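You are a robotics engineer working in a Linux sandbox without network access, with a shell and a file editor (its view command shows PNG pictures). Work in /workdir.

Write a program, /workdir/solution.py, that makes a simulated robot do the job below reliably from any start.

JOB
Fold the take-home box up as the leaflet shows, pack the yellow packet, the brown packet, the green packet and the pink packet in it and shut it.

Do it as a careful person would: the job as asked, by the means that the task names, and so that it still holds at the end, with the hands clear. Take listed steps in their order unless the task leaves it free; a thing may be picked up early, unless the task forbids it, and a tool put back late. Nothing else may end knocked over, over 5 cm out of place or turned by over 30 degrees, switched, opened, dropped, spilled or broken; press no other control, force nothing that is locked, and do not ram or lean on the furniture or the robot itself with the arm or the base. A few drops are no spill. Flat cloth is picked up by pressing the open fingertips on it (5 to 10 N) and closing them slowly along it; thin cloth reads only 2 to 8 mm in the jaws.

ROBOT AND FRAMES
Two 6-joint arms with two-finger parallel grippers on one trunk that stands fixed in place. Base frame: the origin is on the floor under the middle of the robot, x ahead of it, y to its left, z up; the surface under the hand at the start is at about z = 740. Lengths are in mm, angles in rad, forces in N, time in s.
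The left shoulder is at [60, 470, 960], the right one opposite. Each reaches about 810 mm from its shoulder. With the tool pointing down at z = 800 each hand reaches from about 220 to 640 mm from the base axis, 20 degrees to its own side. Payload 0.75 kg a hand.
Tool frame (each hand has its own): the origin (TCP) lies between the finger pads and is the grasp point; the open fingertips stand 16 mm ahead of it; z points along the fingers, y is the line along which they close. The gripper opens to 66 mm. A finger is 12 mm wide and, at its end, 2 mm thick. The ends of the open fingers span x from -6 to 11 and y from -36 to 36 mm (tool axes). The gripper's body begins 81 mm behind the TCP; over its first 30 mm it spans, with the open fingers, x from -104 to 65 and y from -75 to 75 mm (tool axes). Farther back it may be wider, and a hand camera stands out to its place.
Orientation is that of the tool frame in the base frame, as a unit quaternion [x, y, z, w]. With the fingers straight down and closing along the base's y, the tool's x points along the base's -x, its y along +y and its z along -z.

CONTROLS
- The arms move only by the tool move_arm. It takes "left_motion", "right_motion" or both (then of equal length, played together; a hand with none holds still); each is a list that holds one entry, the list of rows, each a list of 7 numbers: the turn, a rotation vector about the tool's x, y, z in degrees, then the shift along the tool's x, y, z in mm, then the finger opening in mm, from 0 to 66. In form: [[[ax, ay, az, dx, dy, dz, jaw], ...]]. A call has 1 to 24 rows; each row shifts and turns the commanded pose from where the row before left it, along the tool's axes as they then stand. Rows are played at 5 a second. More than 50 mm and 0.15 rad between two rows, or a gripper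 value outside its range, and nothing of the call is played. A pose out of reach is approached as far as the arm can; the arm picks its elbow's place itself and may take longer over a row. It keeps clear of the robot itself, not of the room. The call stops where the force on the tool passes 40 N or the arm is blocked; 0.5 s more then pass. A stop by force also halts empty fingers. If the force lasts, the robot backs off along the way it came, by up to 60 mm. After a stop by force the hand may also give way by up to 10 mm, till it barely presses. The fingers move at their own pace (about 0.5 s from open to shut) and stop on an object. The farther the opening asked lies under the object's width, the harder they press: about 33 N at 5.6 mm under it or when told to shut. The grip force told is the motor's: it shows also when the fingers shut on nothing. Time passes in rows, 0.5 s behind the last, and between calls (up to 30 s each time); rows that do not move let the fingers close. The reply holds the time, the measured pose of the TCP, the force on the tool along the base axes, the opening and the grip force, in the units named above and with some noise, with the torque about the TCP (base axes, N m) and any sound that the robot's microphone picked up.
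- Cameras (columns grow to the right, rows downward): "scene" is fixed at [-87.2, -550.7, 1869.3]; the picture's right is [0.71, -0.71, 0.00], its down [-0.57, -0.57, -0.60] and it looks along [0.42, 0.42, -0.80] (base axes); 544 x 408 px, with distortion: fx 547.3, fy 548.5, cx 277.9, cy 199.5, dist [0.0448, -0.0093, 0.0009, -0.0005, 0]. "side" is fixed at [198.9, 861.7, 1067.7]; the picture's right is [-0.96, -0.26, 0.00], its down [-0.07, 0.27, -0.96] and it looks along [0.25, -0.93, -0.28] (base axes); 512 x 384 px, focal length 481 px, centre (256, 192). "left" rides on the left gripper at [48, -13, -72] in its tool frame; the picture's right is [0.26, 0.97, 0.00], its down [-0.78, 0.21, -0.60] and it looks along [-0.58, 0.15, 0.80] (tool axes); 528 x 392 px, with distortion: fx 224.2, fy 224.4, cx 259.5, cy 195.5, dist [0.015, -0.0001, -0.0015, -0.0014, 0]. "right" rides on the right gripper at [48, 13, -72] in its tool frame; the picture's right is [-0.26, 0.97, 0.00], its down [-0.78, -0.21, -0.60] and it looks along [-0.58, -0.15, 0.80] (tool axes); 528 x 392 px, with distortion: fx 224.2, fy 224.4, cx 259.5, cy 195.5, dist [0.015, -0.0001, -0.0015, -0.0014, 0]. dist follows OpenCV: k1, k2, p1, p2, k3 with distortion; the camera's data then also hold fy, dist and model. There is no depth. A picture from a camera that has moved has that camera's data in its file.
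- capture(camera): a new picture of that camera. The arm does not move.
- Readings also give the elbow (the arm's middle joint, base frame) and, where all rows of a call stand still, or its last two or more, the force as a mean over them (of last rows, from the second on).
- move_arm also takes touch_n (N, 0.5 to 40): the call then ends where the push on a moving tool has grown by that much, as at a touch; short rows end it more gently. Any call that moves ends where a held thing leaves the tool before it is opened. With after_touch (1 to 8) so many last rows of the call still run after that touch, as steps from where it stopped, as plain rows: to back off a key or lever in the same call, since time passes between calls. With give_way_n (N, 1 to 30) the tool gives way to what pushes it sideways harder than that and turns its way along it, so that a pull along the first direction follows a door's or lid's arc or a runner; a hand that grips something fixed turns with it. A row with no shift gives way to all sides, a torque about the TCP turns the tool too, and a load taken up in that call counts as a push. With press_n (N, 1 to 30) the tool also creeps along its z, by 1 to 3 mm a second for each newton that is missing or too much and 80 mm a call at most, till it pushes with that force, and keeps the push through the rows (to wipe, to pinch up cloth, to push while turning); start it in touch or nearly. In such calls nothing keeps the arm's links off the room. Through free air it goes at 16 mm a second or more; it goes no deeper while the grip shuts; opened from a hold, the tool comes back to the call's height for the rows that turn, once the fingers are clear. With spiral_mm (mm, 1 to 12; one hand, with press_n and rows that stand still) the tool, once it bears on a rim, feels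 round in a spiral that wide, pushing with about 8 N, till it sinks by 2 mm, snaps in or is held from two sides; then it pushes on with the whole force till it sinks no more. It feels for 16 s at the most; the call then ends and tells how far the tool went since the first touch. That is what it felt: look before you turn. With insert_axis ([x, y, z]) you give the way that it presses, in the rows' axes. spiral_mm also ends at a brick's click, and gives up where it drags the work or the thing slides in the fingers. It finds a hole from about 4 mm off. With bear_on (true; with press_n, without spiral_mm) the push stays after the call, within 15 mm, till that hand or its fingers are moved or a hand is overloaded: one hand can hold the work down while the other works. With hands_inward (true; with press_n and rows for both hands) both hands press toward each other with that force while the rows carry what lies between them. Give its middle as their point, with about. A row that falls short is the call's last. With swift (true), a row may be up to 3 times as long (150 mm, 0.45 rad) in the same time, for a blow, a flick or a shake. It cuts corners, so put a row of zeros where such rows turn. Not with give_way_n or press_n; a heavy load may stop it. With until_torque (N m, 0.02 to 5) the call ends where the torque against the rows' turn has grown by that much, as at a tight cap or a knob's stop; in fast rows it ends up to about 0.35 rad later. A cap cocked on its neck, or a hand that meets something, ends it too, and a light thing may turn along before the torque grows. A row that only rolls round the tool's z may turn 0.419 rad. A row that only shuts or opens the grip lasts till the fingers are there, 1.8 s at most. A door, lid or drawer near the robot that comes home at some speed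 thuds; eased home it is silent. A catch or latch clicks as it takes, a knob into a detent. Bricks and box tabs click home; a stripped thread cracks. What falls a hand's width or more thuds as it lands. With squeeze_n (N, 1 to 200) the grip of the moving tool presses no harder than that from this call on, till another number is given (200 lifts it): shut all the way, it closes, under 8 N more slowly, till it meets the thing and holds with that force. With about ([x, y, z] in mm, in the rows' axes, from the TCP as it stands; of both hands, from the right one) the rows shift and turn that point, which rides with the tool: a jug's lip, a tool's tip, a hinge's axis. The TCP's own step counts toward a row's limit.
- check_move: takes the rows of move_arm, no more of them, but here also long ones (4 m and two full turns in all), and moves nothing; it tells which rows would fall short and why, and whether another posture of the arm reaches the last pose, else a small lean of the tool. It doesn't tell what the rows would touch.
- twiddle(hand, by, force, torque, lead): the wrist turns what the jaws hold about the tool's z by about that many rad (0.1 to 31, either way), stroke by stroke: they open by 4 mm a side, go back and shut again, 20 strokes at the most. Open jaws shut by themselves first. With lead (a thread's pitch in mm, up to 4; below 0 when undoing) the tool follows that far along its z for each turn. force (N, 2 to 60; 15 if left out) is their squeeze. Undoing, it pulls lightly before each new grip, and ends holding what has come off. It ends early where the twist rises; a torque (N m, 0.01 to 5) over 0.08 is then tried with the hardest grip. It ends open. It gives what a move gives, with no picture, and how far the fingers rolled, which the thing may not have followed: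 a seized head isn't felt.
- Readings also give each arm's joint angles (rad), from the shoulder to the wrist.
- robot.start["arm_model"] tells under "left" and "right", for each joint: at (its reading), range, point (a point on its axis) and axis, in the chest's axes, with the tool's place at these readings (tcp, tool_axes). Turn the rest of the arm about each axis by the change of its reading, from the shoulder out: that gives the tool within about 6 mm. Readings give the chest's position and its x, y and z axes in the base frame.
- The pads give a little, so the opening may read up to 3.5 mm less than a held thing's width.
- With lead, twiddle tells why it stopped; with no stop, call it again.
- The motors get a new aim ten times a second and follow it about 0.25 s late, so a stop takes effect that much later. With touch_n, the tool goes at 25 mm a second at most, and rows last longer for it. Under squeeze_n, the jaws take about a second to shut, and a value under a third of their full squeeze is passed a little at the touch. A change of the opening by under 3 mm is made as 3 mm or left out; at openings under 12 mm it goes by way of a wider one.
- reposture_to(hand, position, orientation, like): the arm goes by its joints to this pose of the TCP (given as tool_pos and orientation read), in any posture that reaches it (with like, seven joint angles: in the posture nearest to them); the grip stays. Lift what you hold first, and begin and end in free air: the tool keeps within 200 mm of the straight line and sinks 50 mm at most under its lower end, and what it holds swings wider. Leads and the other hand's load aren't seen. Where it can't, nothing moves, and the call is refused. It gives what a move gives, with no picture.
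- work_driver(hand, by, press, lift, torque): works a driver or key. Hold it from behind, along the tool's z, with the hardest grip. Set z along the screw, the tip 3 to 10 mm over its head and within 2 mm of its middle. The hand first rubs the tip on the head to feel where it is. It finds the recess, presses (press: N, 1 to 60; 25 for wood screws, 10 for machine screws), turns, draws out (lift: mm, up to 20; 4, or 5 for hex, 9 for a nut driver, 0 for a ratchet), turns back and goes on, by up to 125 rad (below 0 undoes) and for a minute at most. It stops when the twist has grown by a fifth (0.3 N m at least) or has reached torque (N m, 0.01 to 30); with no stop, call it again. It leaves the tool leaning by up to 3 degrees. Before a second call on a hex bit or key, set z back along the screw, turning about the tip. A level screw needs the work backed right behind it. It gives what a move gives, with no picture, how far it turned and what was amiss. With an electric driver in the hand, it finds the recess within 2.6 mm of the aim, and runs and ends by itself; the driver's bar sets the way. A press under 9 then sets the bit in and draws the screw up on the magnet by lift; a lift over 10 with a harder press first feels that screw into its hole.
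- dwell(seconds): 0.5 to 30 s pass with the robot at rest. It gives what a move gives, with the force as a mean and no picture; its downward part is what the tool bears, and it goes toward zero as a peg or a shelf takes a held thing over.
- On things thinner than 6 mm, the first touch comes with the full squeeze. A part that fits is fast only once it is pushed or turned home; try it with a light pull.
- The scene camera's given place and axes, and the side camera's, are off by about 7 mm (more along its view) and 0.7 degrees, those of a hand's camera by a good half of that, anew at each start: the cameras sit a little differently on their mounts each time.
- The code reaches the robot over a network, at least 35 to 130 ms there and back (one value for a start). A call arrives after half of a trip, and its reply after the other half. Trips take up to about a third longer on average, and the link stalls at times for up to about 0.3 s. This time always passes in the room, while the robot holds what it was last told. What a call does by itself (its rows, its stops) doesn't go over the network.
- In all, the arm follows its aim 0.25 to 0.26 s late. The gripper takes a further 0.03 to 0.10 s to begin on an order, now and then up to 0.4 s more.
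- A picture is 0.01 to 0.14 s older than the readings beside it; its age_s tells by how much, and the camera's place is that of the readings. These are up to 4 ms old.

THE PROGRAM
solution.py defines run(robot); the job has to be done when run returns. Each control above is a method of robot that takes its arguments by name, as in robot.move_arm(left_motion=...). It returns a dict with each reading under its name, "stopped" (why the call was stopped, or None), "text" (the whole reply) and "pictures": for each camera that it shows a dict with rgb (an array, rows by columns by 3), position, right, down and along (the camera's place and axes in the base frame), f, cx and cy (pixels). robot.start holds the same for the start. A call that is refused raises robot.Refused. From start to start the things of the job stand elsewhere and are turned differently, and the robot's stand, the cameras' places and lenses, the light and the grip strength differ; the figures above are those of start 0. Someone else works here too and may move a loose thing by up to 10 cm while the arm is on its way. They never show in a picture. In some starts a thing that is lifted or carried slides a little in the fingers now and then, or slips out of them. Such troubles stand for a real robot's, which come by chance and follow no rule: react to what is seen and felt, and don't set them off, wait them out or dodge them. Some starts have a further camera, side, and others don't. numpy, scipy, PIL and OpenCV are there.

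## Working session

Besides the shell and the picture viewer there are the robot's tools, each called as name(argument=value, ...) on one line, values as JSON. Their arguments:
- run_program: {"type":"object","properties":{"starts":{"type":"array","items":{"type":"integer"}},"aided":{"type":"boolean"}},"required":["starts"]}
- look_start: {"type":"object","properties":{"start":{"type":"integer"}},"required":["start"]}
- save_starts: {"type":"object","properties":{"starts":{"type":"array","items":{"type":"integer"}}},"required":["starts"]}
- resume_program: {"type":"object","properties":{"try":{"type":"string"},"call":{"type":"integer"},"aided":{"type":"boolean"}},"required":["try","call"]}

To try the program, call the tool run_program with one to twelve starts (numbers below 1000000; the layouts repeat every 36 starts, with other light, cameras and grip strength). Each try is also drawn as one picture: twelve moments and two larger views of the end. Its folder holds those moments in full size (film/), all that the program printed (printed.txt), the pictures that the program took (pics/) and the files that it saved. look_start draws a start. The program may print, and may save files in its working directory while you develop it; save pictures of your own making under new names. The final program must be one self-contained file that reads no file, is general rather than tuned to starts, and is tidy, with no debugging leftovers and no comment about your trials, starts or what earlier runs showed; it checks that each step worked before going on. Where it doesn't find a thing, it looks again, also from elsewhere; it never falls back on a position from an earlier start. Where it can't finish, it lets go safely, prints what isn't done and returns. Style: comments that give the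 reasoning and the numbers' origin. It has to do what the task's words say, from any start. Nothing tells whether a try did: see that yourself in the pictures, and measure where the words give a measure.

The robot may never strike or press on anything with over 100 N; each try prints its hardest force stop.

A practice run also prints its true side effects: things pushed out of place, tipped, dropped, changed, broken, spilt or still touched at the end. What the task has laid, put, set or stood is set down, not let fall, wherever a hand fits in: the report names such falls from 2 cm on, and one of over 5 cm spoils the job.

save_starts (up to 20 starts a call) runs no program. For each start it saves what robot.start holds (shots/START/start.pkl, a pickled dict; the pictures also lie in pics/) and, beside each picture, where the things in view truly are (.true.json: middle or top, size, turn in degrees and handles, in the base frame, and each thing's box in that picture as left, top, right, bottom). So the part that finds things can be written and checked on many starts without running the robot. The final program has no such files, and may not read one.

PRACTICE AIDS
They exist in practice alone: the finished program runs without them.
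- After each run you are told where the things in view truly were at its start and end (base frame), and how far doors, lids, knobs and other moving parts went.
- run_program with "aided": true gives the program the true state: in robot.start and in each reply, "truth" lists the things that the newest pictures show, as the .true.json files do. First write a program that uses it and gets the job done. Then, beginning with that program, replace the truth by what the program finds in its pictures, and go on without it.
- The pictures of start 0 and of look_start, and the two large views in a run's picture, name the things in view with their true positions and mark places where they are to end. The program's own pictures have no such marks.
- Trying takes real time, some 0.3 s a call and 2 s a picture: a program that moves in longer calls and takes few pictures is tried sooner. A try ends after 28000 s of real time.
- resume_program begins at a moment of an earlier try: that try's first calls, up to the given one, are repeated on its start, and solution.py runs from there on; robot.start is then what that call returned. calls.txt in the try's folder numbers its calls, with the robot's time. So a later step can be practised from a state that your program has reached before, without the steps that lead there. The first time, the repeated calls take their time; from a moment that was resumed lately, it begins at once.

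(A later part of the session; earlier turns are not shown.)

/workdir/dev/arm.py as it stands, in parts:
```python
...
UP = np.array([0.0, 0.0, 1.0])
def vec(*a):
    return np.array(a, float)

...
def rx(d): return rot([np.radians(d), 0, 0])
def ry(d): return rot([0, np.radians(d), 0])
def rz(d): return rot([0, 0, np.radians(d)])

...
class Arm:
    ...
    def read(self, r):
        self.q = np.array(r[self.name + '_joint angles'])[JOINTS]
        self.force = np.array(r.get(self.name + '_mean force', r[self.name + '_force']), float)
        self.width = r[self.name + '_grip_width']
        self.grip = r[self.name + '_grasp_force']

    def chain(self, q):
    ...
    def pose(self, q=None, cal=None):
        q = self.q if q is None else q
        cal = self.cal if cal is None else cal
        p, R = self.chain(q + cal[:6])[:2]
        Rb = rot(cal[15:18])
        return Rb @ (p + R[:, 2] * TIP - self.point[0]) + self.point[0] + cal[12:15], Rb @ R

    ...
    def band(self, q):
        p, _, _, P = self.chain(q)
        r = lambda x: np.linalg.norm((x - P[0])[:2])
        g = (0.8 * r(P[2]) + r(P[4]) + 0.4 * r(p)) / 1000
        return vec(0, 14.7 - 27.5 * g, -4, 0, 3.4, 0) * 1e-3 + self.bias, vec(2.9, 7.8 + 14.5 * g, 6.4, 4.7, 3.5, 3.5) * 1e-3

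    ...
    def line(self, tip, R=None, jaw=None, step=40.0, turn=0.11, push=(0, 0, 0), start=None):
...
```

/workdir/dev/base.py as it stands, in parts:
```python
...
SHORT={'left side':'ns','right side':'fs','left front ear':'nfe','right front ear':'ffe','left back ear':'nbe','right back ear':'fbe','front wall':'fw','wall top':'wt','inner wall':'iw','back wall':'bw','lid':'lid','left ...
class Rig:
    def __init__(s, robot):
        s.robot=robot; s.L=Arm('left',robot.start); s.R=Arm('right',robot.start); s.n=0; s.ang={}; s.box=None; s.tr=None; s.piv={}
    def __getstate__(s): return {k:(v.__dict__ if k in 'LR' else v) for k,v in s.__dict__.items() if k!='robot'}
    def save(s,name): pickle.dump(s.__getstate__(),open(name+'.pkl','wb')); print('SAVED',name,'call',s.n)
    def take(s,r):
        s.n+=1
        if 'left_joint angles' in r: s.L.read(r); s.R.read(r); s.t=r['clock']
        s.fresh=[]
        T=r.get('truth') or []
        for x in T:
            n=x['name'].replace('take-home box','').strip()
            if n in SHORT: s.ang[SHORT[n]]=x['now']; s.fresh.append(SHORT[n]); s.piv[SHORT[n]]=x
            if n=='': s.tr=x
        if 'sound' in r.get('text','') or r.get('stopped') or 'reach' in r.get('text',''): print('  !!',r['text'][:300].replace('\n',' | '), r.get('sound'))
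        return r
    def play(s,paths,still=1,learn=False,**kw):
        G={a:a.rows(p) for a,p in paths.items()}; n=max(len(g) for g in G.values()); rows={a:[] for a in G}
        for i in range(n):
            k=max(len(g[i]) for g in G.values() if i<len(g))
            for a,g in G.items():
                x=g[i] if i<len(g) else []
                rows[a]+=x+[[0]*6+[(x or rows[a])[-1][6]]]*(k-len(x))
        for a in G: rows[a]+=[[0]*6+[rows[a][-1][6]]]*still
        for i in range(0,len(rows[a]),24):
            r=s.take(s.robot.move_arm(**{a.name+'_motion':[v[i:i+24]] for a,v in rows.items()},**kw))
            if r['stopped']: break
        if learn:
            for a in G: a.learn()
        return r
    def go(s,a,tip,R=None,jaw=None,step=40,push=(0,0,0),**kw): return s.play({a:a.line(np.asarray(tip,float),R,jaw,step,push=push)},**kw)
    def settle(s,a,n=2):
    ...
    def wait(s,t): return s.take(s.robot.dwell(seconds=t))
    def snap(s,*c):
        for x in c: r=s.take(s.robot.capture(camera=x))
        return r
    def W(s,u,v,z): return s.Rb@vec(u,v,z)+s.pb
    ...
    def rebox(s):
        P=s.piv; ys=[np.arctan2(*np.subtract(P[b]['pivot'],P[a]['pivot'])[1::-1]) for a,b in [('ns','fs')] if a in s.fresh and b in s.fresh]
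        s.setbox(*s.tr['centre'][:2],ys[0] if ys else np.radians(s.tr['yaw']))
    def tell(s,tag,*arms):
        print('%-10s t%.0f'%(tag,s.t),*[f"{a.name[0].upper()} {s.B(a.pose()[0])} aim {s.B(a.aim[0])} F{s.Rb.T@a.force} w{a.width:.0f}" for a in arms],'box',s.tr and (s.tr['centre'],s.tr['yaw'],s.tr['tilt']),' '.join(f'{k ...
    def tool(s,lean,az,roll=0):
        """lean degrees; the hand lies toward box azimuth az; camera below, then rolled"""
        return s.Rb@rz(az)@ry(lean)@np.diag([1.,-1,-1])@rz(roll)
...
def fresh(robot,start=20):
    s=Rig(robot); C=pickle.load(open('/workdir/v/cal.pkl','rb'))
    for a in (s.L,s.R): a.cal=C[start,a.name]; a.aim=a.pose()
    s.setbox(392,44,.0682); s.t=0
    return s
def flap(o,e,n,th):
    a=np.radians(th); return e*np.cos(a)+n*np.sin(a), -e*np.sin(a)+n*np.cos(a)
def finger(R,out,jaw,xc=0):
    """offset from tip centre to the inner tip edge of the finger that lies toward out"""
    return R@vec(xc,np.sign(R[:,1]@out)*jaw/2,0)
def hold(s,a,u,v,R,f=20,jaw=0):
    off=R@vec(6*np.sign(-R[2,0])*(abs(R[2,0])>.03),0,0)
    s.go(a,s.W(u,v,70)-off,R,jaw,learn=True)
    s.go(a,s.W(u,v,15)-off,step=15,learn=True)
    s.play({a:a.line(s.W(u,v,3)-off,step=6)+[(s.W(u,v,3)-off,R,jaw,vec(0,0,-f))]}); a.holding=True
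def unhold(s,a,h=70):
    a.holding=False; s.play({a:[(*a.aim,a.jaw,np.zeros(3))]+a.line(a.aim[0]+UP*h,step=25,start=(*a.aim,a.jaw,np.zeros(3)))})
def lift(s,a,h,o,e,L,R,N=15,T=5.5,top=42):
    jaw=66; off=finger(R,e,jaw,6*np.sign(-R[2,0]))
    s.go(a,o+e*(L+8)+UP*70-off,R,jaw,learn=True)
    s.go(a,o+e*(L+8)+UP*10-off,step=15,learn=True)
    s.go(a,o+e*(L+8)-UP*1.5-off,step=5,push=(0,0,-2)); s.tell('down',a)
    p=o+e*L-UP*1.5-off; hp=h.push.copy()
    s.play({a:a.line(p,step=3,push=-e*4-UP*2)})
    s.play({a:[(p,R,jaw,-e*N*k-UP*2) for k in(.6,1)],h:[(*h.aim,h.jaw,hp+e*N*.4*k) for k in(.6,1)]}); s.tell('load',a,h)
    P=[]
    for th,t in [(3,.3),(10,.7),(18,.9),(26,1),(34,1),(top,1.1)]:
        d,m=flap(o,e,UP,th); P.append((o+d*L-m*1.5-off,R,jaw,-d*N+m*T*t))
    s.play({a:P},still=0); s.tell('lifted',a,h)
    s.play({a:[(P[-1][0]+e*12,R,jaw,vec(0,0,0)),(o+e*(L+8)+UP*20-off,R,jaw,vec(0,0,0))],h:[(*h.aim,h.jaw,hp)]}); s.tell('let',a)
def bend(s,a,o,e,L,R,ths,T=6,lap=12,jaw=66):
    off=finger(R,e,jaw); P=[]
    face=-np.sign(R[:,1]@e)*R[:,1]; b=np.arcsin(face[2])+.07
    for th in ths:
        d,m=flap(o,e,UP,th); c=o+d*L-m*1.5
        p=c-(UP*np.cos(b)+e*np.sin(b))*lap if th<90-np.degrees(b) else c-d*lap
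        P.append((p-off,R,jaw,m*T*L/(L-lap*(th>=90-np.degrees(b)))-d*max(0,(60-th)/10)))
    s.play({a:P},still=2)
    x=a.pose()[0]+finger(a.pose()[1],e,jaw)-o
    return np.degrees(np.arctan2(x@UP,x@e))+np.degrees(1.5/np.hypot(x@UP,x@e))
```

run_program(starts=[20], aided=true)

```text
start 20: the program ran to its end; ended at 114 s after 34 calls; force stops 0; side effects: take home box is still touched; picture: runs/014_start20/film.png
truly, at the start (base frame, mm): take-home box middle [392.0, 44.0, 741.0], turned 4.0 degrees; packet middle [287.0, -279.0, 752.0], turned 111.0 degrees; take-home box inside top [392.0, 46.0, 743.0], turned 4.0 degrees; packet middle [634.0, -286.0, 752.0], turned 125.0 degrees; packet middle [405.0, -251.0, 752.0], turned 139.0 degrees; packet middle [524.0, -243.0, 752.0], turned -102.0 degrees; take-home box left side middle [279.0, 36.0, 741.0], turned to 0.0 degrees (shut 90.0, open 0.0); take-home box back wall middle [385.0, 152.0, 741.0], turned to -0.0 degrees (shut 90.0, open 0.0); take-home box left back ear middle [272.0, 144.0, 741.0], turned to 0.0 degrees (shut 90.0, open 0.0); take-home box inner wall middle [403.0, -113.0, 741.0], turned to 0.0 degrees (shut 90.0, open 0.0); take-home box front wall middle [400.0, -64.0, 741.0], turned to -0.0 degrees (shut 90.0, open 0.0); take-home box left front ear middle [287.0, -74.0, 741.0], turned to -0.0 degrees (shut 90.0, open 0.0); take-home box right side middle [505.0, 52.0, 741.0], turned to 0.0 degrees (shut 90.0, open 0.0); take-home box wall top middle [401.0, -89.0, 741.0], turned to -0.0 degrees (shut 90.0, open 0.0); take-home box right back ear middle [498.0, 159.0, 741.0], turned to 0.0 degrees (shut 90.0, open 0.0); take-home box lid middle [378.0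, 255.0, 741.0], turned to 0.0 degrees (shut 90.0, open 0.0)
truly, at the end (base frame, mm): take-home box middle [397.0, 41.0, 741.0], turned 3.0 degrees; packet middle [287.0, -279.0, 752.0], turned 111.0 degrees; take-home box inside top [397.0, 43.0, 743.0], turned 3.0 degrees; packet middle [634.0, -286.0, 752.0], turned 125.0 degrees; packet middle [405.0, -251.0, 752.0], turned 139.0 degrees; packet middle [524.0, -243.0, 752.0], turned -102.0 degrees; take-home box left side middle [307.0, 36.0, 763.0], turned to 95.7 degrees (shut 90.0, open 0.0); take-home box right side middle [510.0, 47.0, 742.0], turned to 0.1 degrees (shut 90.0, open 0.0); take-home box left back ear middle [285.0, 136.0, 764.0], turned to -44.3 degrees (shut 90.0, open 0.0); take-home box front wall middle [403.0, -67.0, 742.0], turned to 0.0 degrees (shut 90.0, open 0.0); take-home box back wall middle [391.0, 149.0, 742.0], turned to 0.3 degrees (shut 90.0, open 0.0); take-home box right front ear middle [516.0, -63.0, 742.0], turned to 0.0 degrees (shut 90.0, open 0.0); take-home box wall top middle [404.0, -92.0, 742.0], turned to -0.0 degrees (shut 90.0, open 0.0); take-home box right back ear middle [503.0, 155.0, 742.0], turned to 0.3 degrees (shut 90.0, open 0.0); take-home box left front ear middle [294.0, -67.0, 765.0], turned to -44.3 degrees (shut 90.0, open 0.0); take-home box inner wall middle [405.0, -116.0, 742.0], turned to -0.0 degrees (shut 90.0, open 0.0)
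truly, parts that move: take-home box left side turns from 90 (shut) to 0 (open) degrees: 0 at the start, 0 to 161.4 on the way, 95.7 at the end; take-home box back wall turns from 90 (shut) to 0 (open) degrees: -0 at the start, -0 to 0.3 on the way, 0.3 at the end; take-home box left back ear turns from 90 (shut) to 0 (open) degrees: 0 at the start, -78.9 to 0 on the way, -44.3 at the end; take-home box inner wall turns from 90 (shut) to 0 (open) degrees: 0 at the start, 0 to 0 on the way, -0 at the end; take-home box front wall turns from 90 (shut) to 0 (open) degrees: -0 at the start, -0 to -0 on the way, 0 at the end; take-home box left front ear turns from 90 (shut) to 0 (open) degrees: -0 at the start, -78.9 to -0 on the way, -44.3 at the end; take-home box right side turns from 90 (shut) to 0 (open) degrees: 0 at the start, 0 to 0.1 on the way, 0.1 at the end; take-home box wall top turns from 90 (shut) to 0 (open) degrees: -0 at the start, -0 to -0 on the way, -0 at the end
down       t14 L [-110.2   19.4    6.6] aim [-110.5   19.1    5.8] F[-1.7  2.6 10.9] w66 box ([392.0, 44.0, 741.0], 4.0, 0) 
load       t16 L [-100.6   18.3    7. ] aim [-102.5   19.1    5.8] F[-16.2   2.8  -1.7] w66 R [41.4  2.4  6.8] aim [40.8  4.5  7. ] F[11.3  3.5 18.7] w0 box ([393.0, 43.0, 741.0], 4.0, 0) 
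lifted     t18 L [-89.5  21.5  33.5] aim [-92.3  19.1  35.3] F[-15.7   3.9   2.9] w66 R [41.4  2.   6.6] aim [40.8  4.5  7. ] F[10.   1.9 17.6] w0 box ([395.0, 44.0, 741.0], 3.0, 0) ns=39
let        t19 L [-109.    18.6   27.2] aim [-110.5   19.1   27.3] F[ 1.  -0.8  2.1] w66 box ([395.0, 44.0, 741.0], 3.0, 0) ns=14
SAVED a call 12
105 0 108 102.8 [-7.3  2.7  2.6] rest 51.2 [396.0, 43.0, 741.0]
105 5 107 103.8 [-6.7  4.2  0.6] rest 59.4 [396.0, 43.0, 741.0]
105 25 109 108.2 [-5.   2.2  1.7] rest 63.4 [396.0, 43.0, 741.0]
105 0 108 102.7 [-6.1  4.2  0.2] rest 63.4 [396.0, 43.0, 741.0]
130 0 131 128.5 [-5.3  4.   4.8] rest 68.6 [396.0, 42.0, 741.0]
145 0 142 140.0 [-8.1  8.9 11.5] rest 74.6 [396.0, 42.0, 741.0]
160 0 148 145.8 [-11.5  13.5  21.1] rest 79.8 [396.0, 42.0, 741.0]
175 0 153 152.3 [-10.5  16.2  27.5] rest 85.3 [396.0, 42.0, 741.0]
185 5 161 161.4 [-7.9 17.  30. ] rest 95.8 [397.0, 41.0, 741.0]
95.7
```

```bash
cd /workdir
python3 - <<'EOF'
t=open('dev/base.py').read()
t=t.replace("""    s.go(a,o+e*(L+8)-UP*1.5-off,step=5,push=(0,0,-2)); s.tell('down',a)
""","""    s.go(a,o+e*(L+8)-UP*1.5-off,step=5,push=(0,0,-2)); s.tell('down',a)
    off=off-UP*np.clip(a.pose()[0][2]-a.aim[0][2]-.5,-2,4)
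""")
t=t.replace("s.tell('load',a,h)","").replace("s.tell('let',a)","").replace("s.tell('lifted',a,h)","s.tell('lifted',a)")
open('dev/base.py','w').write(t)
EOF
cat >> dev/base.py <<'EOF'
def side(s,sg,top=138):
    L,R=s.L,s.R
    e=s.Rb@vec(sg,0,0); RL=s.Rb@ry(7*sg)@s.Rb.T@s.tool(12 if sg<0 else 30,90)
    o=s.W(91.5*sg,25,1.5)
    lift(s,L,R,o,e,43.5,RL)
    off=finger(RL,e,66)
    s.go(L,o+e*50+UP*5-off,step=8)
    a=bend(s,L,o,e,43.5,RL,[25,35,45,55,65,75,90,105,120,top],T=6,lap=8)
    for k in range(3):
        print('  bend',a,s.ang['ns' if sg<0 else 'fs'],s.Rb.T@L.force)
        if a>top-2: break
        d,m=flap(o,e,UP,top); s.play({L:[(*L.aim,66,L.push+m*(top-a)*.6)]},still=2)
        x=L.pose()[0]+finger(L.pose()[1],e,66)-o; a=np.degrees(np.arctan2(x@UP,x@e))+2.5
    s.wait(3); s.tell('over',L)
    s.play({L:[(o+flap(o,e,UP,t)[0]*40-off,RL,66,vec(0,0,0)) for t in np.linspace(top,65,5)]+[(o+e*20+UP*70-off,RL,66,vec(0,0,0))]}); s.tell('rest',L)
def ear(s,a,su,sv,R,top=152,side=82):
    e=s.Rb@vec(su,0,0); d,m=flap(0,e,UP,side); o=s.W(91.5*su,83.2*sv,1.5); ev=s.Rb@vec(0,sv,0); P=[]
    for th in np.r_[-25,np.arange(0,top-8,15),top]:
        dd,mm=flap(o,ev,m,th)
        p=o+d*27+dd*36
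        k=np.array([R.T@(o+d*42+dd*t-p) for t in(10,36)])
        cl=max(8,0)
        P.append((p-mm*(9 if th>=0 else 6),R,0,mm*1.2*(th>10)))
    s.go(a,P[0][0]+UP*50,R,0,learn=True); s.go(a,P[0][0],step=15,learn=True)
    s.play({a:P}); s.wait(2); s.tell('ear',a)
    dd,mm=flap(o,ev,m,top); s.play({a:[(P[-1][0]-mm*5+UP*5,R,0,vec(0,0,0)),(P[-1][0]-mm*8+UP*30,R,0,vec(0,0,0)),(P[-1][0]+UP*50,R,0,vec(0,0,0))]}); s.tell('rest',a)
EOF
cat > dev/e3.py <<'EOF'

def run(robot):
    s=fresh(robot); L,R=s.L,s.R
    s.snap('scene')
    hold(s,R,5,-15,s.tool(42,-100),f=18); s.rebox()
    side(s,-1); s.rebox(); side(s,1); s.snap('scene'); s.rebox(); s.save('a')
    ear(s,L,1,1,s.tool(15,120)); ear(s,L,-1,1,s.tool(5,100))
    s.snap('scene','side'); s.save('b')
EOF
cat dev/arm.py dev/base.py dev/e3.py > solution.py
```

```text
(no output)
```

run_program(starts=[20], aided=true)

```text
start 20: the program ran to its end; ended at 72 s after 40 calls; force stops 0; side effects: take home box is still touched; picture: runs/015_start20/film.png
truly, at the start (base frame, mm): take-home box middle [392.0, 44.0, 741.0], turned 4.0 degrees; packet middle [287.0, -279.0, 752.0], turned 111.0 degrees; take-home box inside top [392.0, 46.0, 743.0], turned 4.0 degrees; packet middle [634.0, -286.0, 752.0], turned 125.0 degrees; packet middle [405.0, -251.0, 752.0], turned 139.0 degrees; packet middle [524.0, -243.0, 752.0], turned -102.0 degrees; take-home box left side middle [279.0, 36.0, 741.0], turned to 0.0 degrees (shut 90.0, open 0.0); take-home box back wall middle [385.0, 152.0, 741.0], turned to -0.0 degrees (shut 90.0, open 0.0); take-home box left back ear middle [272.0, 144.0, 741.0], turned to 0.0 degrees (shut 90.0, open 0.0); take-home box inner wall middle [403.0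, -113.0, 741.0], turned to 0.0 degrees (shut 90.0, open 0.0); take-home box front wall middle [400.0, -64.0, 741.0], turned to -0.0 degrees (shut 90.0, open 0.0); take-home box left front ear middle [287.0, -74.0, 741.0], turned to -0.0 degrees (shut 90.0, open 0.0); take-home box right side middle [505.0, 52.0, 741.0], turned to 0.0 degrees (shut 90.0, open 0.0); take-home box wall top middle [401.0, -89.0, 741.0], turned to -0.0 degrees (shut 90.0, open 0.0); take-home box right back ear middle [498.0, 159.0, 741.0], turned to 0.0 degrees (shut 90.0, open 0.0); take-home box lid middle [378.0, 255.0, 741.0], turned to 0.0 degrees (shut 90.0, open 0.0)
truly, at the end (base frame, mm): take-home box middle [393.0, 42.0, 741.0], turned 4.0 degrees; packet middle [287.0, -279.0, 752.0], turned 111.0 degrees; take-home box inside top [393.0, 44.0, 743.0], turned 4.0 degrees; packet middle [634.0, -286.0, 752.0], turned 125.0 degrees; packet middle [405.0, -251.0, 752.0], turned 139.0 degrees; packet middle [524.0, -243.0, 752.0], turned -102.0 degrees; take-home box front wall middle [399.0, -66.0, 742.0], turned to 0.1 degrees (shut 90.0, open 0.0); take-home box right side middle [490.0, 48.0, 762.0], turned to 73.5 degrees (shut 90.0, open 0.0); take-home box wall top middle [401.0, -91.0, 742.0], turned to -0.0 degrees (shut 90.0, open 0.0); take-home box left back ear middle [273.0, 142.0, 742.0], turned to 0.1 degrees (shut 90.0, open 0.0); take-home box left side middle [280.0, 35.0, 742.0], turned to 0.1 degrees (shut 90.0, open 0.0); take-home box back wall middle [386.0, 150.0, 741.0], turned to 0.1 degrees (shut 90.0, open 0.0); take-home box right front ear middle [498.0, -62.0, 762.0], turned to -2.1 degrees (shut 90.0, open 0.0); take-home box right back ear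 middle [462.0, 134.0, 769.0], turned to 79.2 degrees (shut 90.0, open 0.0); take-home box inner wall middle [402.0, -115.0, 742.0], turned to -0.0 degrees (shut 90.0, open 0.0); take-home box left front ear middle [287.0, -75.0, 742.0], turned to 0.0 degrees (shut 90.0, open 0.0)
truly, parts that move: take-home box left side turns from 90 (shut) to 0 (open) degrees: 0 at the start, 0 to 0.2 on the way, 0.1 at the end; take-home box back wall turns from 90 (shut) to 0 (open) degrees: -0 at the start, -0 to 0.1 on the way, 0.1 at the end; take-home box left back ear turns from 90 (shut) to 0 (open) degrees: 0 at the start, 0 to 0.1 on the way, 0.1 at the end; take-home box inner wall turns from 90 (shut) to 0 (open) degrees: 0 at the start, 0 to 0 on the way, -0 at the end; take-home box front wall turns from 90 (shut) to 0 (open) degrees: -0 at the start, -0 to 0.3 on the way, 0.1 at the end; take-home box left front ear turns from 90 (shut) to 0 (open) degrees: -0 at the start, -0 to -0 on the way, 0 at the end; take-home box right side turns from 90 (shut) to 0 (open) degrees: 0 at the start, 0 to 141.8 on the way, 73.5 at the end; take-home box wall top turns from 90 (shut) to 0 (open) degrees: -0 at the start, -0 to -0 on the way, -0 at the end
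down       t13 L [-112.    21.6    5.3] aim [-110.4   19.1    5.3] F[-2.7  7.8 11.1] w66 box ([392.0, 43.0, 741.0], 4.0, 0) 
lifted     t18 L [-70.4  26.4  33.7] aim [-92.2  19.1  34.3] F[-0.8  0.6 -2.2] w66 box ([395.0, 42.0, 741.0], 2.0, 0) 
  bend 148.39743935429323 0.0 [-3.7  4.3  1.9]
over       t27 L [-29.3  28.4  25.3] aim [-33.4  25.   30.4] F[-4.   4.7  2. ] w66 box ([395.0, 42.0, 741.0], 2.0, 0) 
rest       t29 L [-80.6  23.6  75.6] aim [-78.7  25.   75.5] F[ 1.4 -1.7 -2.1] w66 box ([395.0, 42.0, 741.0], 2.0, 0) 
down       t34 L [111.1  19.    9.5] aim [110.6  19.8   7. ] F[-5.2  4.4  5.9] w66 box ([395.0, 42.0, 741.0], 2.0, 0) 
lifted     t38 L [88.  22.5 38.2] aim [92.4 19.8 38.5] F[17.5  0.3  1.9] w66 box ([393.0, 42.0, 741.0], 3.0, 0) fs=42
  bend 133.12784722555358 135.3 [10.1 -5.5  1.6]
  bend 136.37107625024922 138.6 [ 6.7 -0.8  8.2]
over       t48 L [29.4 24.2 31.3] aim [33.4 25.  30.4] F[ 6.8 -0.9  7.6] w66 box ([393.0, 42.0, 741.0], 4.0, 0) fs=142 ffe=-16 fbe=-16
rest       t50 L [78.3 26.3 74.9] aim [78.7 25.  75.5] F[ 0.   0.4 -2.3] w66 box ([393.0, 42.0, 741.0], 4.0, 0) fs=81 ffe=-2 fbe=-2
SAVED a call 28
ear        t60 L [73.  55.6 32.3] aim [70.7 55.6 31.7] F[-4.2  4.4  0.9] w0 box ([393.0, 42.0, 741.0], 4.0, 0) fs=74 ffe=-2 fbe=143
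rest       t61 L [72.2 56.9 81.3] aim [70.7 55.6 81.7] F[ 0.1  0.8 -2.5] w0 box ([393.0, 42.0, 741.0], 4.0, 0) fs=74 ffe=-2 fbe=79
ear        t70 L [-73.3  54.6  32.3] aim [-70.7  55.6  31.7] F[-2.   4.1  0.9] w0 box ([393.0, 42.0, 741.0], 4.0, 0) fs=74 ffe=-2 fbe=79
rest       t72 L [-70.9  56.7  81.5] aim [-70.7  55.6  81.7] F[ 0.4  0.6 -2.7] w0 box ([393.0, 42.0, 741.0], 4.0, 0) fs=74 ffe=-2 fbe=79
SAVED b call 40
```

```bash
cd /workdir && python3 - <<'EOF'
t=open('dev/base.py').read()
t=t.replace("push=-e*4-UP*2)","push=-e*5-UP*4)").replace("(p,R,jaw,-e*N*k-UP*2)","(p,R,jaw,-e*N*k-UP*6)").replace("for k in(.6,1)]}); ","for k in(.6,1)]}); s.tell('load',a)")
t=t.replace("for th,t in [(3,.3),","for th,t in [(0,-.3),(3,.3),")
t=t.replace("RL=s.Rb@ry(7*sg)@s.Rb.T@s.tool(12 if sg<0 else 30,90)","RL=s.Rb@ry(7*sg)@rz(-8 if sg<0 else 0)@s.Rb.T@s.tool(10 if sg<0 else 30,90)").replace("o=s.W(91.5*sg,25,1.5)","o=s.W(91.5*sg,12,1.5)")
open('dev/base.py','w').write(t)
EOF
cat >> dev/base.py <<'EOF'
def front(s):
    L,R=s.L,s.R
    e=s.Rb@vec(0,-1,0); o=s.W(0,-86.5,1.5); u=s.Rb@vec(1,0,0)
    def tl(lean,side=10): return s.Rb@rx(lean)@ry(-side)@np.diag([-1.,1,-1])
    Rr=tl(38); off=Rr@vec(6,0,0); Lf=89.7; N=9
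    s.go(R,o+e*(Lf+8)+UP*70-off,Rr,0,learn=True)
    s.go(R,o+e*(Lf+8)+UP*10-off,step=15,learn=True)
    s.go(R,o+e*(Lf+8)-off,step=5,push=(0,0,-2)); s.tell('down',R)
    off=off-UP*np.clip(R.pose()[0][2]-R.aim[0][2]-.5,-2,4)
    p=o+e*(Lf+1.5)-off
    s.play({R:R.line(p,step=3,push=-e*4-UP*4)+[(p,Rr,0,-e*N-UP*5)]}); s.tell('load',R)
    P=[]
    for th,t in [(0,-.5),(2,.3),(6,.6),(12,.9),(19,1),(26,1),(33,1)]:
        d,m=flap(o,e,UP,th); P.append((o+d*(Lf+1)-off,Rr,0,-d*N+m*3*t))
    s.play({R:P},still=0); s.tell('lifted',R)
    s.play({R:[(P[-1][0]+e*12,Rr,0,vec(0,0,0)),(o+e*(Lf+10)+UP*20-off,Rr,0,vec(0,0,0))]}); s.tell('let',R)
EOF
cat > dev/e3.py <<'EOF'

def run(robot):
    s=fresh(robot); L,R=s.L,s.R
    s.snap('scene')
    hold(s,R,5,-5,s.tool(42,-100),f=18); s.rebox()
    side(s,-1,142); s.rebox(); side(s,1,142); s.snap('scene'); s.rebox(); s.save('a')
    ear(s,L,1,1,s.tool(15,120),160); ear(s,L,-1,1,s.tool(5,100),160)
    s.play({L:L.line(s.W(0,70,90),s.tool(30,100))}); unhold(s,R,90); s.rebox()
    s.go(R,s.W(0,-120,90),s.tool(15,-110)); hold(s,L,0,35,s.tool(30,100),f=15); s.snap('scene'); s.rebox()
    ear(s,R,1,-1,s.tool(25,-120),160); ear(s,R,-1,-1,s.tool(5,-110),160)
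    s.snap('scene','right'); s.rebox(); s.save('b')
    front(s); s.snap('scene'); s.save('c')
EOF
cat dev/arm.py dev/base.py dev/e3.py > solution.py
```

```text
(no output)
```

run_program(starts=[20], aided=true)

```text
start 20: the program ran to its end; ended at 122 s after 69 calls; force stops 2, the hardest at 55 N; side effects: take home box is still touched; picture: runs/016_start20/film.png
truly, at the start (base frame, mm): take-home box middle [392.0, 44.0, 741.0], turned 4.0 degrees; packet middle [287.0, -279.0, 752.0], turned 111.0 degrees; take-home box inside top [392.0, 46.0, 743.0], turned 4.0 degrees; packet middle [634.0, -286.0, 752.0], turned 125.0 degrees; packet middle [405.0, -251.0, 752.0], turned 139.0 degrees; packet middle [524.0, -243.0, 752.0], turned -102.0 degrees; take-home box left side middle [279.0, 36.0, 741.0], turned to 0.0 degrees (shut 90.0, open 0.0); take-home box back wall middle [385.0, 152.0, 741.0], turned to -0.0 degrees (shut 90.0, open 0.0); take-home box left back ear middle [272.0, 144.0, 741.0], turned to 0.0 degrees (shut 90.0, open 0.0); take-home box inner wall middle [403.0, -113.0, 741.0], turned to 0.0 degrees (shut 90.0, open 0.0); take-home box front wall middle [400.0, -64.0, 741.0], turned to -0.0 degrees (shut 90.0, open 0.0); take-home box left front ear middle [287.0, -74.0, 741.0], turned to -0.0 degrees (shut 90.0, open 0.0); take-home box right side middle [505.0, 52.0, 741.0], turned to 0.0 degrees (shut 90.0, open 0.0); take-home box wall top middle [401.0, -89.0, 741.0], turned to -0.0 degrees (shut 90.0, open 0.0); take-home box right back ear middle [498.0, 159.0, 741.0], turned to 0.0 degrees (shut 90.0, open 0.0); take-home box lid middle [378.0, 255.0, 741.0], turned to 0.0 degrees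 (shut 90.0, open 0.0)
truly, at the end (base frame, mm): take-home box middle [400.0, 46.0, 741.0], turned 1.0 degrees; packet middle [287.0, -279.0, 752.0], turned 111.0 degrees; take-home box inside top [400.0, 47.0, 743.0], turned 1.0 degrees; packet middle [634.0, -286.0, 752.0], turned 125.0 degrees; packet middle [405.0, -251.0, 752.0], turned 139.0 degrees; packet middle [524.0, -243.0, 752.0], turned -102.0 degrees; take-home box inner wall middle [401.0, -112.0, 743.0], turned to 1.2 degrees (shut 90.0, open 0.0); take-home box wall top middle [401.0, -87.0, 742.0], turned to 1.0 degrees (shut 90.0, open 0.0); take-home box back wall middle [399.0, 154.0, 741.0], turned to 0.1 degrees (shut 90.0, open 0.0); take-home box right side middle [513.0, 47.0, 742.0], turned to 0.1 degrees (shut 90.0, open 0.0); take-home box right back ear middle [511.0, 154.0, 742.0], turned to 1.3 degrees (shut 90.0, open 0.0); take-home box front wall middle [401.0, -63.0, 742.0], turned to 0.4 degrees (shut 90.0, open 0.0); take-home box left front ear middle [301.0, -66.0, 761.0], turned to 1.0 degrees (shut 90.0, open 0.0); take-home box right front ear middle [514.0, -64.0, 742.0], turned to 0.5 degrees (shut 90.0, open 0.0); take-home box left side middle [300.0, 45.0, 761.0], turned to 66.8 degrees (shut 90.0, open 0.0); take-home box left back ear middle [298.0, 152.0, 761.0], turned to -1.3 degrees (shut 90.0, open 0.0)
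truly, parts that move: take-home box left side turns from 90 (shut) to 0 (open) degrees: 0 at the start, 0 to 113.4 on the way, 66.8 at the end; take-home box back wall turns from 90 (shut) to 0 (open) degrees: -0 at the start, -0 to 0.2 on the way, 0.1 at the end; take-home box left back ear turns from 90 (shut) to 0 (open) degrees: 0 at the start, -1.3 to 0 on the way, -1.3 at the end; take-home box inner wall turns from 90 (shut) to 0 (open) degrees: 0 at the start, 0 to 1.3 on the way, 1.2 at the end; take-home box front wall turns from 90 (shut) to 0 (open) degrees: -0 at the start, -0 to 0.6 on the way, 0.4 at the end; take-home box left front ear turns from 90 (shut) to 0 (open) degrees: -0 at the start, -0.2 to 1 on the way, 1 at the end; take-home box right side turns from 90 (shut) to 0 (open) degrees: 0 at the start, 0 to 0.3 on the way, 0.1 at the end; take-home box wall top turns from 90 (shut) to 0 (open) degrees: -0 at the start, -0 to 1 on the way, 1 at the end
3  3.8  1. ] w66 box ([404.0, 38.0, 741.0], 2.0, 0) ns=64
  bend 53.889386196208406 -0.0 [ 8.4 -3.5  3.3]
  !! clock: 49.3 | left_tool_pos: [464.8, 75.9, 761.6] | left_orientation: [0.683, 0.687, -0.204, 0.141] | left_force: [1.2, 4.4, 16.4] | left_ft_torque: [0.07, -0.67, 0.2] | left_grip_width: 65.9 | left_grasp_force: 0.1 | left_joint angles: [0.618, 0.88, 0.0, 1.286, 0.618, 0.848, -1.335] | left_elbow: [278.9, 314.1, 11 None
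  bend 126.16307450877915 0.0 [ 1.3  4.4 16.4]
  bend 137.54950729199967 0.0 [ 6.2 -3.  -0.2]
over       t55 L [47.2 27.3 11.6] aim [31.7 12.  28.6] F[ 5.2 -2.6  0.2] w66 box ([398.0, 39.0, 741.0], 2.0, 0) ns=64 fbe=1
rest       t58 L [176.1  62.5 182.3] aim [78.7 12.  75.5] F[ 8.  -3.8 -0.7] w66 box ([398.0, 39.0, 741.0], 2.0, 0) ns=64
SAVED a call 33
ear        t68 L [168.5  91.9  89.2] aim [74.7 52.4 31.1] F[-5.   3.5  0.5] w0 box ([398.0, 39.0, 741.0], 2.0, 0) ns=64 fbe=1
rest       t69 L [153.2 101.8 134.4] aim [74.7 52.4 81.1] F[-1.3  0.2 -2.4] w0 box ([398.0, 39.0, 741.0], 2.0, 0) ns=64 fbe=1
ear        t78 L [ 5.9 66.8 59.4] aim [-74.7  52.4  31.1] F[-2.9  4.   0.6] w0 box ([398.0, 39.0, 741.0], 2.0, 0) ns=64 fbe=1
rest       t80 L [ -4.2  73.1 111.9] aim [-74.7  52.4  81.1] F[ 2.8 -4.  -2.6] w0 box ([398.0, 39.0, 741.0], 2.0, 0) ns=64 fbe=1
ear        t99 R [ 79.6 -51.   40.9] aim [ 74.7 -52.4  31.1] F[-5.3 -4.6  0.9] w0 box ([398.0, 39.0, 741.0], 2.0, 0) ns=64 fbe=1
rest       t100 R [ 76.2 -54.3  88.8] aim [ 74.7 -52.4  81.1] F[-0.4 -0.7 -3.2] w0 box ([397.0, 39.0, 741.0], 2.0, 0) ns=64 fbe=1
ear        t109 R [-71.7 -53.5  25.5] aim [-74.7 -52.4  31.1] F[-3.2 -5.4  0.7] w0 box ([400.0, 41.0, 741.0], 2.0, 0) ns=67 nfe=1 nbe=-1 fbe=1 iw=1
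rest       t111 R [-70.1 -55.3  71.7] aim [-74.7 -52.4  81.1] F[ 0.1 -0.7 -2.3] w0 box ([400.0, 41.0, 741.0], 2.0, 0) ns=67 nfe=1 nbe=-1 fbe=1 iw=1
SAVED b call 62
down       t117 R [   4.7 -183.4    1.3] aim [   5.9 -184.8    2.3] F[-3.8 -2.8  4.2] w0 box ([400.0, 41.0, 741.0], 2.0, 0) ns=67 nfe=1 nbe=-1 fbe=1 iw=1
load       t119 R [   3.5 -175.4    0.8] aim [   5.9 -178.3    0.8] F[-3.6 -9.7  1.3] w0 box ([399.0, 44.0, 741.0], 1.0, 0) ns=67 nfe=1 nbe=-1 fbe=1
lifted     t121 R [  -1.8 -153.6   50. ] aim [   5.9 -163.2   50.2] F[-0.4 -1.1 -2.7] w0 box ([400.0, 46.0, 741.0], 1.0, 0) ns=67 nfe=1 nbe=-1 fbe=1 wt=1 iw=1
let        t122 R [   3.6 -184.6   21.9] aim [   5.9 -186.8   20.8] F[0.5 0.2 1. ] w0 box ([400.0, 46.0, 741.0], 1.0, 0) ns=67 nfe=1 nbe=-1 fbe=1 wt=1 iw=1
SAVED c call 69
```

```bash
cd /workdir && head -14 runs/016_start20/printed.txt | cut -c1-260; grep -n "stop" runs/016_start20/calls.txt | head
```

```text
down       t14 L [-111.5    1.9    5.6] aim [-111.5    1.6    4.9] F[ 0.3  2.4 11.6] w66 box ([392.0, 44.0, 741.0], 4.0, 0) 
load       t17 L [-101.9    1.4    5.6] aim [-103.5    1.6    5.1] F[-16.    2.   -0.2] w66 box ([393.0, 43.0, 741.0], 4.0, 0) 
lifted     t19 L [-91.3   2.8  31.3] aim [-93.3   1.6  34.6] F[-14.9   0.4  -0.6] w66 box ([396.0, 42.0, 741.0], 3.0, 0) ns=37
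  bend 137.75740753017388 100.8 [-11.5   3.6   6.8]
  bend 139.74556197077897 106.1 [-5.4 -6.8  0. ]
  bend 139.4976691235744 106.3 [-6.7 -4.3 -0.5]
over       t31 L [-33.2   8.5  26. ] aim [-32.    7.4  28.5] F[-5.7 -5.2 -0.4] w66 box ([411.0, 36.0, 741.0], 1.0, 0) ns=113
rest       t33 L [-76.4   5.3  78.8] aim [-79.1   7.4  75.5] F[ 1.9 -1.7 -1.7] w66 box ([411.0, 36.0, 741.0], 1.0, 0) ns=64
down       t38 L [109.5   7.1   9.6] aim [110.6   6.8   7. ] F[-8.   7.   8.1] w65 box ([415.0, 33.0, 741.0], 1.0, 0) ns=64
load       t41 L [101.5  10.5   9.1] aim [102.6   6.8   9.1] F[22.3  1.  11.6] w66 box ([412.0, 35.0, 741.0], 2.0, 0) ns=64
  !! clock: 42.3 | left_tool_pos: [508.5, 57.8, 770.1] | left_orientation: [0.672, 0.697, -0.217, 0.128] | left_force: [-5.4, 3.7, 1.0] | left_ft_torque: [0.06, 0.09, -0.09] | left_grip_width: 65.9 | left_grasp_force: 0.1 | left_joint angles: [0.593, 1.052, 0.
lifted     t42 L [96.1 11.  19.6] aim [92.4  6.8 38.6] F[-5.3  3.8  1. ] w66 box ([404.0, 38.0, 741.0], 2.0, 0) ns=64
  bend 53.889386196208406 -0.0 [ 8.4 -3.5  3.3]
  !! clock: 49.3 | left_tool_pos: [464.8, 75.9, 761.6] | left_orientation: [0.683, 0.687, -0.204, 0.141] | left_force: [1.2, 4.4, 16.4] | left_ft_torque: [0.07, -0.67, 0.2] | left_grip_width: 65.9 | left_grasp_force: 0.1 | left_joint angles: [0.618, 0.88, 0.0,
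```

View /workdir/runs/016_start20/film.png

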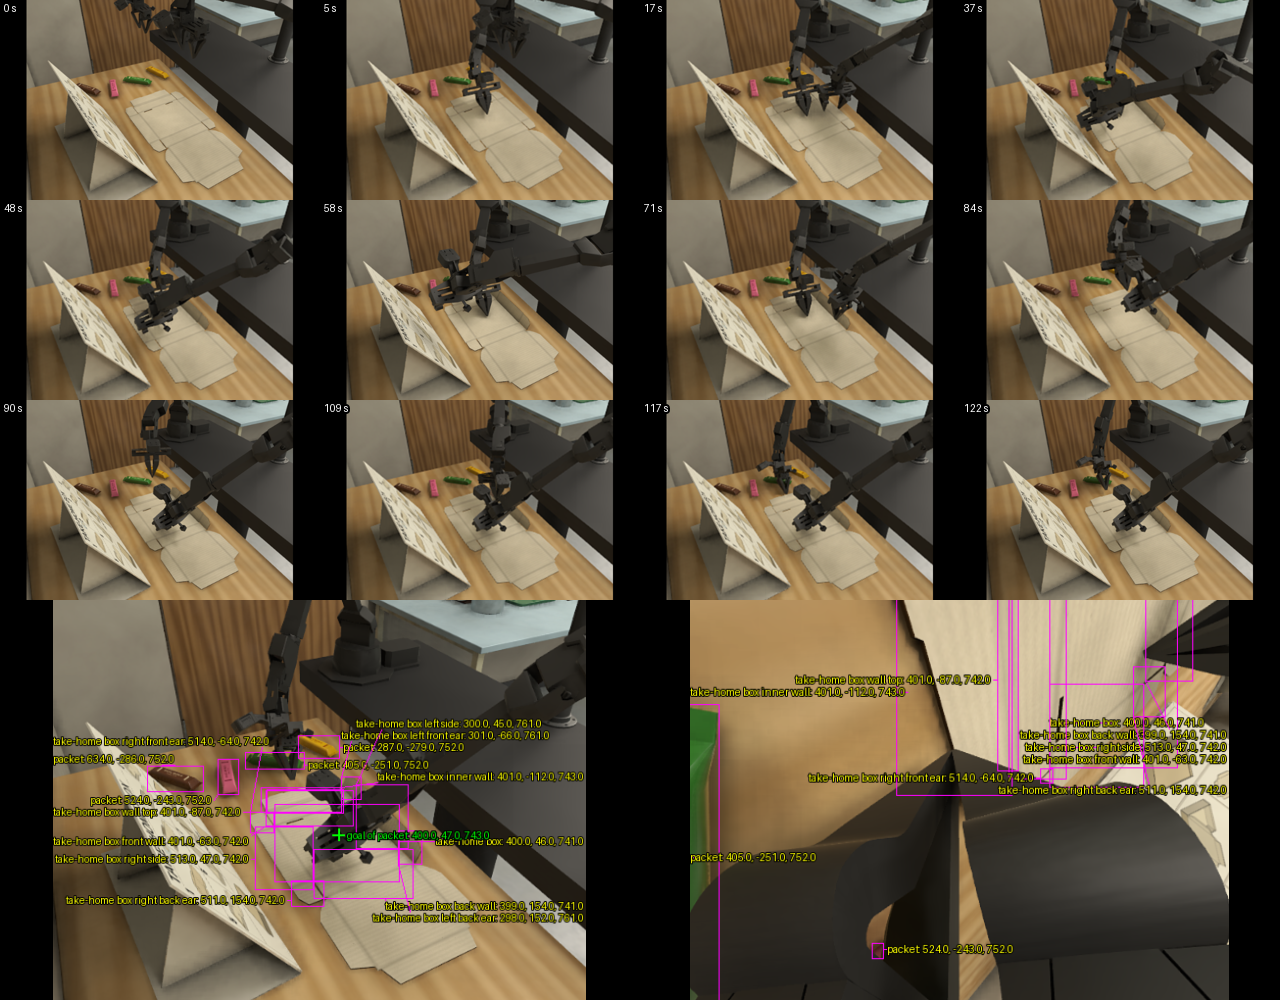

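```bash
cd /workdir && python3 - <<'EOF'
t=open('dev/arm.py').read()
t+="""
    def resync(self):
        self.qc = self.q + self.band(self.q)[0]
        self.cmd = self.chain(self.qc)[:2]
        self.aim, self.push, self.dir, self.qd = self.pose(), np.zeros(3), np.zeros(6), self.q.copy()
        self.holding = False
"""
open('dev/arm.py','w').write(t)
t=open('dev/base.py').read()
t=t.replace("            if r['stopped']: break\n","            if r['stopped']:\n                for a in G: a.resync()\n                if s.strict: raise SystemExit('stopped')\n                return r\n")
t=t.replace("class Rig:\n","class Rig:\n    strict=True\n")
t=t.replace("print('  !!',r['text'][:300].replace('\\n',' | '), r.get('sound'))","print('  !!',r.get('stopped'),[l for l in r['text'].split('\\n') if not l.startswith(('left_','right_','chest','clock'))])")
t=t.replace("""def bend(s,a,o,e,L,R,ths,T=6,lap=12,jaw=66):
    off=finger(R,e,jaw); P=[]""","""def bend(s,a,o,e,L,R,ths,T=6,lap=12,jaw=66):
    P=[]""").replace("""        d,m=flap(o,e,UP,th); c=o+d*L-m*1.5
""","""        d,m=flap(o,e,UP,th); c=o+d*L-m*1.5; jaw=np.interp(th,[40,90],[66,26]); off=finger(R,e,jaw)
""")
t=t.replace("s.play({L:[(*L.aim,66,L.push+m*(top-a)*.6)]},still=2)","s.play({L:[(*L.aim,26,L.push+m*(top-a)*.6)]},still=2)").replace("x=L.pose()[0]+finger(L.pose()[1],e,66)-o; a=","x=L.pose()[0]+finger(L.pose()[1],e,26)-o; a=")
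t=t.replace("s.play({L:[(o+flap(o,e,UP,t)[0]*40-off,RL,66,vec(0,0,0)) for t in np.linspace(top,65,5)]+[(o+e*20+UP*70-off,RL,66,vec(0,0,0))]})","off=finger(RL,e,26); s.play({L:[(o+flap(o,e,UP,t)[0]*42-off,RL,26,vec(0,0,0)) for t in np.linspace(top,85,4)]+[(o+e*10+UP*70-off,RL,26,vec(0,0,0))]})")
t=t.replace("o=s.W(91.5*sg,12,1.5)","o=s.W(91.5*sg,28,1.5)")
t=t[:t.index('def front(s)')]
t+='''def tl(s,lean,side=10): return s.Rb@rx(lean)@ry(-side)@np.diag([-1.,1,-1])
def front(s):
    L,R=s.L,s.R
    e=s.Rb@vec(0,-1,0); o=s.W(0,-86.5,1.5)
    lift(s,R,L,o,e,89.7,tl(s,10,8),N=9,T=3,top=32); s.tell('let',R)
'''
open('dev/base.py','w').write(t)
EOF
sed -i 's/hold(s,R,5,-5,/hold(s,R,0,-22,/' dev/e3.py; cat dev/arm.py dev/base.py dev/e3.py > solution.py
```

```text
(no output)
```

run_program(starts=[20], aided=true)

```text
start 20: the program crashed; ended at 18 s after 10 calls; force stops 1, the hardest at 40 N; side effects: none; picture: runs/017_start20/film.png
truly, at the start (base frame, mm): take-home box middle [392.0, 44.0, 741.0], turned 4.0 degrees; packet middle [287.0, -279.0, 752.0], turned 111.0 degrees; take-home box inside top [392.0, 46.0, 743.0], turned 4.0 degrees; packet middle [634.0, -286.0, 752.0], turned 125.0 degrees; packet middle [405.0, -251.0, 752.0], turned 139.0 degrees; packet middle [524.0, -243.0, 752.0], turned -102.0 degrees; take-home box left side middle [279.0, 36.0, 741.0], turned to 0.0 degrees (shut 90.0, open 0.0); take-home box back wall middle [385.0, 152.0, 741.0], turned to -0.0 degrees (shut 90.0, open 0.0); take-home box left back ear middle [272.0, 144.0, 741.0], turned to 0.0 degrees (shut 90.0, open 0.0); take-home box inner wall middle [403.0, -113.0, 741.0], turned to 0.0 degrees (shut 90.0, open 0.0); take-home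 box front wall middle [400.0, -64.0, 741.0], turned to -0.0 degrees (shut 90.0, open 0.0); take-home box left front ear middle [287.0, -74.0, 741.0], turned to -0.0 degrees (shut 90.0, open 0.0); take-home box right side middle [505.0, 52.0, 741.0], turned to 0.0 degrees (shut 90.0, open 0.0); take-home box wall top middle [401.0, -89.0, 741.0], turned to -0.0 degrees (shut 90.0, open 0.0); take-home box right back ear middle [498.0, 159.0, 741.0], turned to 0.0 degrees (shut 90.0, open 0.0); take-home box lid middle [378.0, 255.0, 741.0], turned to 0.0 degrees (shut 90.0, open 0.0)
truly, at the end (base frame, mm): take-home box middle [397.0, 42.0, 741.0], turned 2.0 degrees; packet middle [287.0, -279.0, 752.0], turned 111.0 degrees; take-home box inside top [397.0, 44.0, 743.0], turned 2.0 degrees; packet middle [634.0, -286.0, 752.0], turned 125.0 degrees; packet middle [405.0, -251.0, 752.0], turned 139.0 degrees; packet middle [524.0, -243.0, 752.0], turned -102.0 degrees; take-home box left side middle [284.0, 39.0, 742.0], turned to 0.0 degrees (shut 90.0, open 0.0); take-home box front wall middle [400.0, -66.0, 742.0], turned to 0.6 degrees (shut 90.0, open 0.0); take-home box left back ear middle [281.0, 146.0, 742.0], turned to 0.0 degrees (shut 90.0, open 0.0); take-home box wall top middle [401.0, -91.0, 742.0], turned to 0.0 degrees (shut 90.0, open 0.0); take-home box right side middle [510.0, 45.0, 742.0], turned to 0.1 degrees (shut 90.0, open 0.0); take-home box inner wall middle [402.0, -115.0, 742.0], turned to -0.0 degrees (shut 90.0, open 0.0); take-home box back wall middle [394.0, 150.0, 742.0], turned to 0.0 degrees (shut 90.0, open 0.0); take-home box left front ear middle [287.0, -72.0, 742.0], turned to 0.0 degrees (shut 90.0, open 0.0);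 take-home box right front ear middle [513.0, -65.0, 742.0], turned to 0.0 degrees (shut 90.0, open 0.0); take-home box right back ear middle [507.0, 153.0, 742.0], turned to 0.1 degrees (shut 90.0, open 0.0)
truly, parts that move: take-home box left side turns from 90 (shut) to 0 (open) degrees: 0 at the start, 0 to 0.1 on the way, 0 at the end; take-home box back wall turns from 90 (shut) to 0 (open) degrees: -0 at the start, -0 to -0 on the way, 0 at the end; take-home box left back ear turns from 90 (shut) to 0 (open) degrees: 0 at the start, 0 to 0 on the way, 0 at the end; take-home box inner wall turns from 90 (shut) to 0 (open) degrees: 0 at the start, 0 to 0 on the way, -0 at the end; take-home box front wall turns from 90 (shut) to 0 (open) degrees: -0 at the start, -0 to 0.6 on the way, 0.6 at the end; take-home box left front ear turns from 90 (shut) to 0 (open) degrees: -0 at the start, -0 to -0 on the way, 0 at the end; take-home box right side turns from 90 (shut) to 0 (open) degrees: 0 at the start, 0 to 0.1 on the way, 0.1 at the end; take-home box wall top turns from 90 (shut) to 0 (open) degrees: -0 at the start, -0 to -0 on the way, 0 at the end
down       t14 L [-113.    19.5    5.7] aim [-111.5   17.6    4.9] F[-2.2  5.7  8.4] w66 box ([392.0, 44.0, 741.0], 4.0, 0) 
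load       t16 L [-101.    19.     5.4] aim [-103.5   17.6    5.2] F[-16.2   6.5  -1.1] w66 box ([393.0, 43.0, 741.0], 3.0, 0) 
  !! stopped in row 7 (right hand): the force on the tool passed its limit at 40 N (the readings are from after the stop); the commanded pose is now the measured one ["left joints allow a turn about the tool's z of: [2.443, -3.665]", 'stops so far: 1, the hardest at 40 N', 'stopped in row 7 (right hand): the force on the tool passed its limit at 40 N (the readings are from after the stop); the commanded pose is now the measured one']
stopped
```

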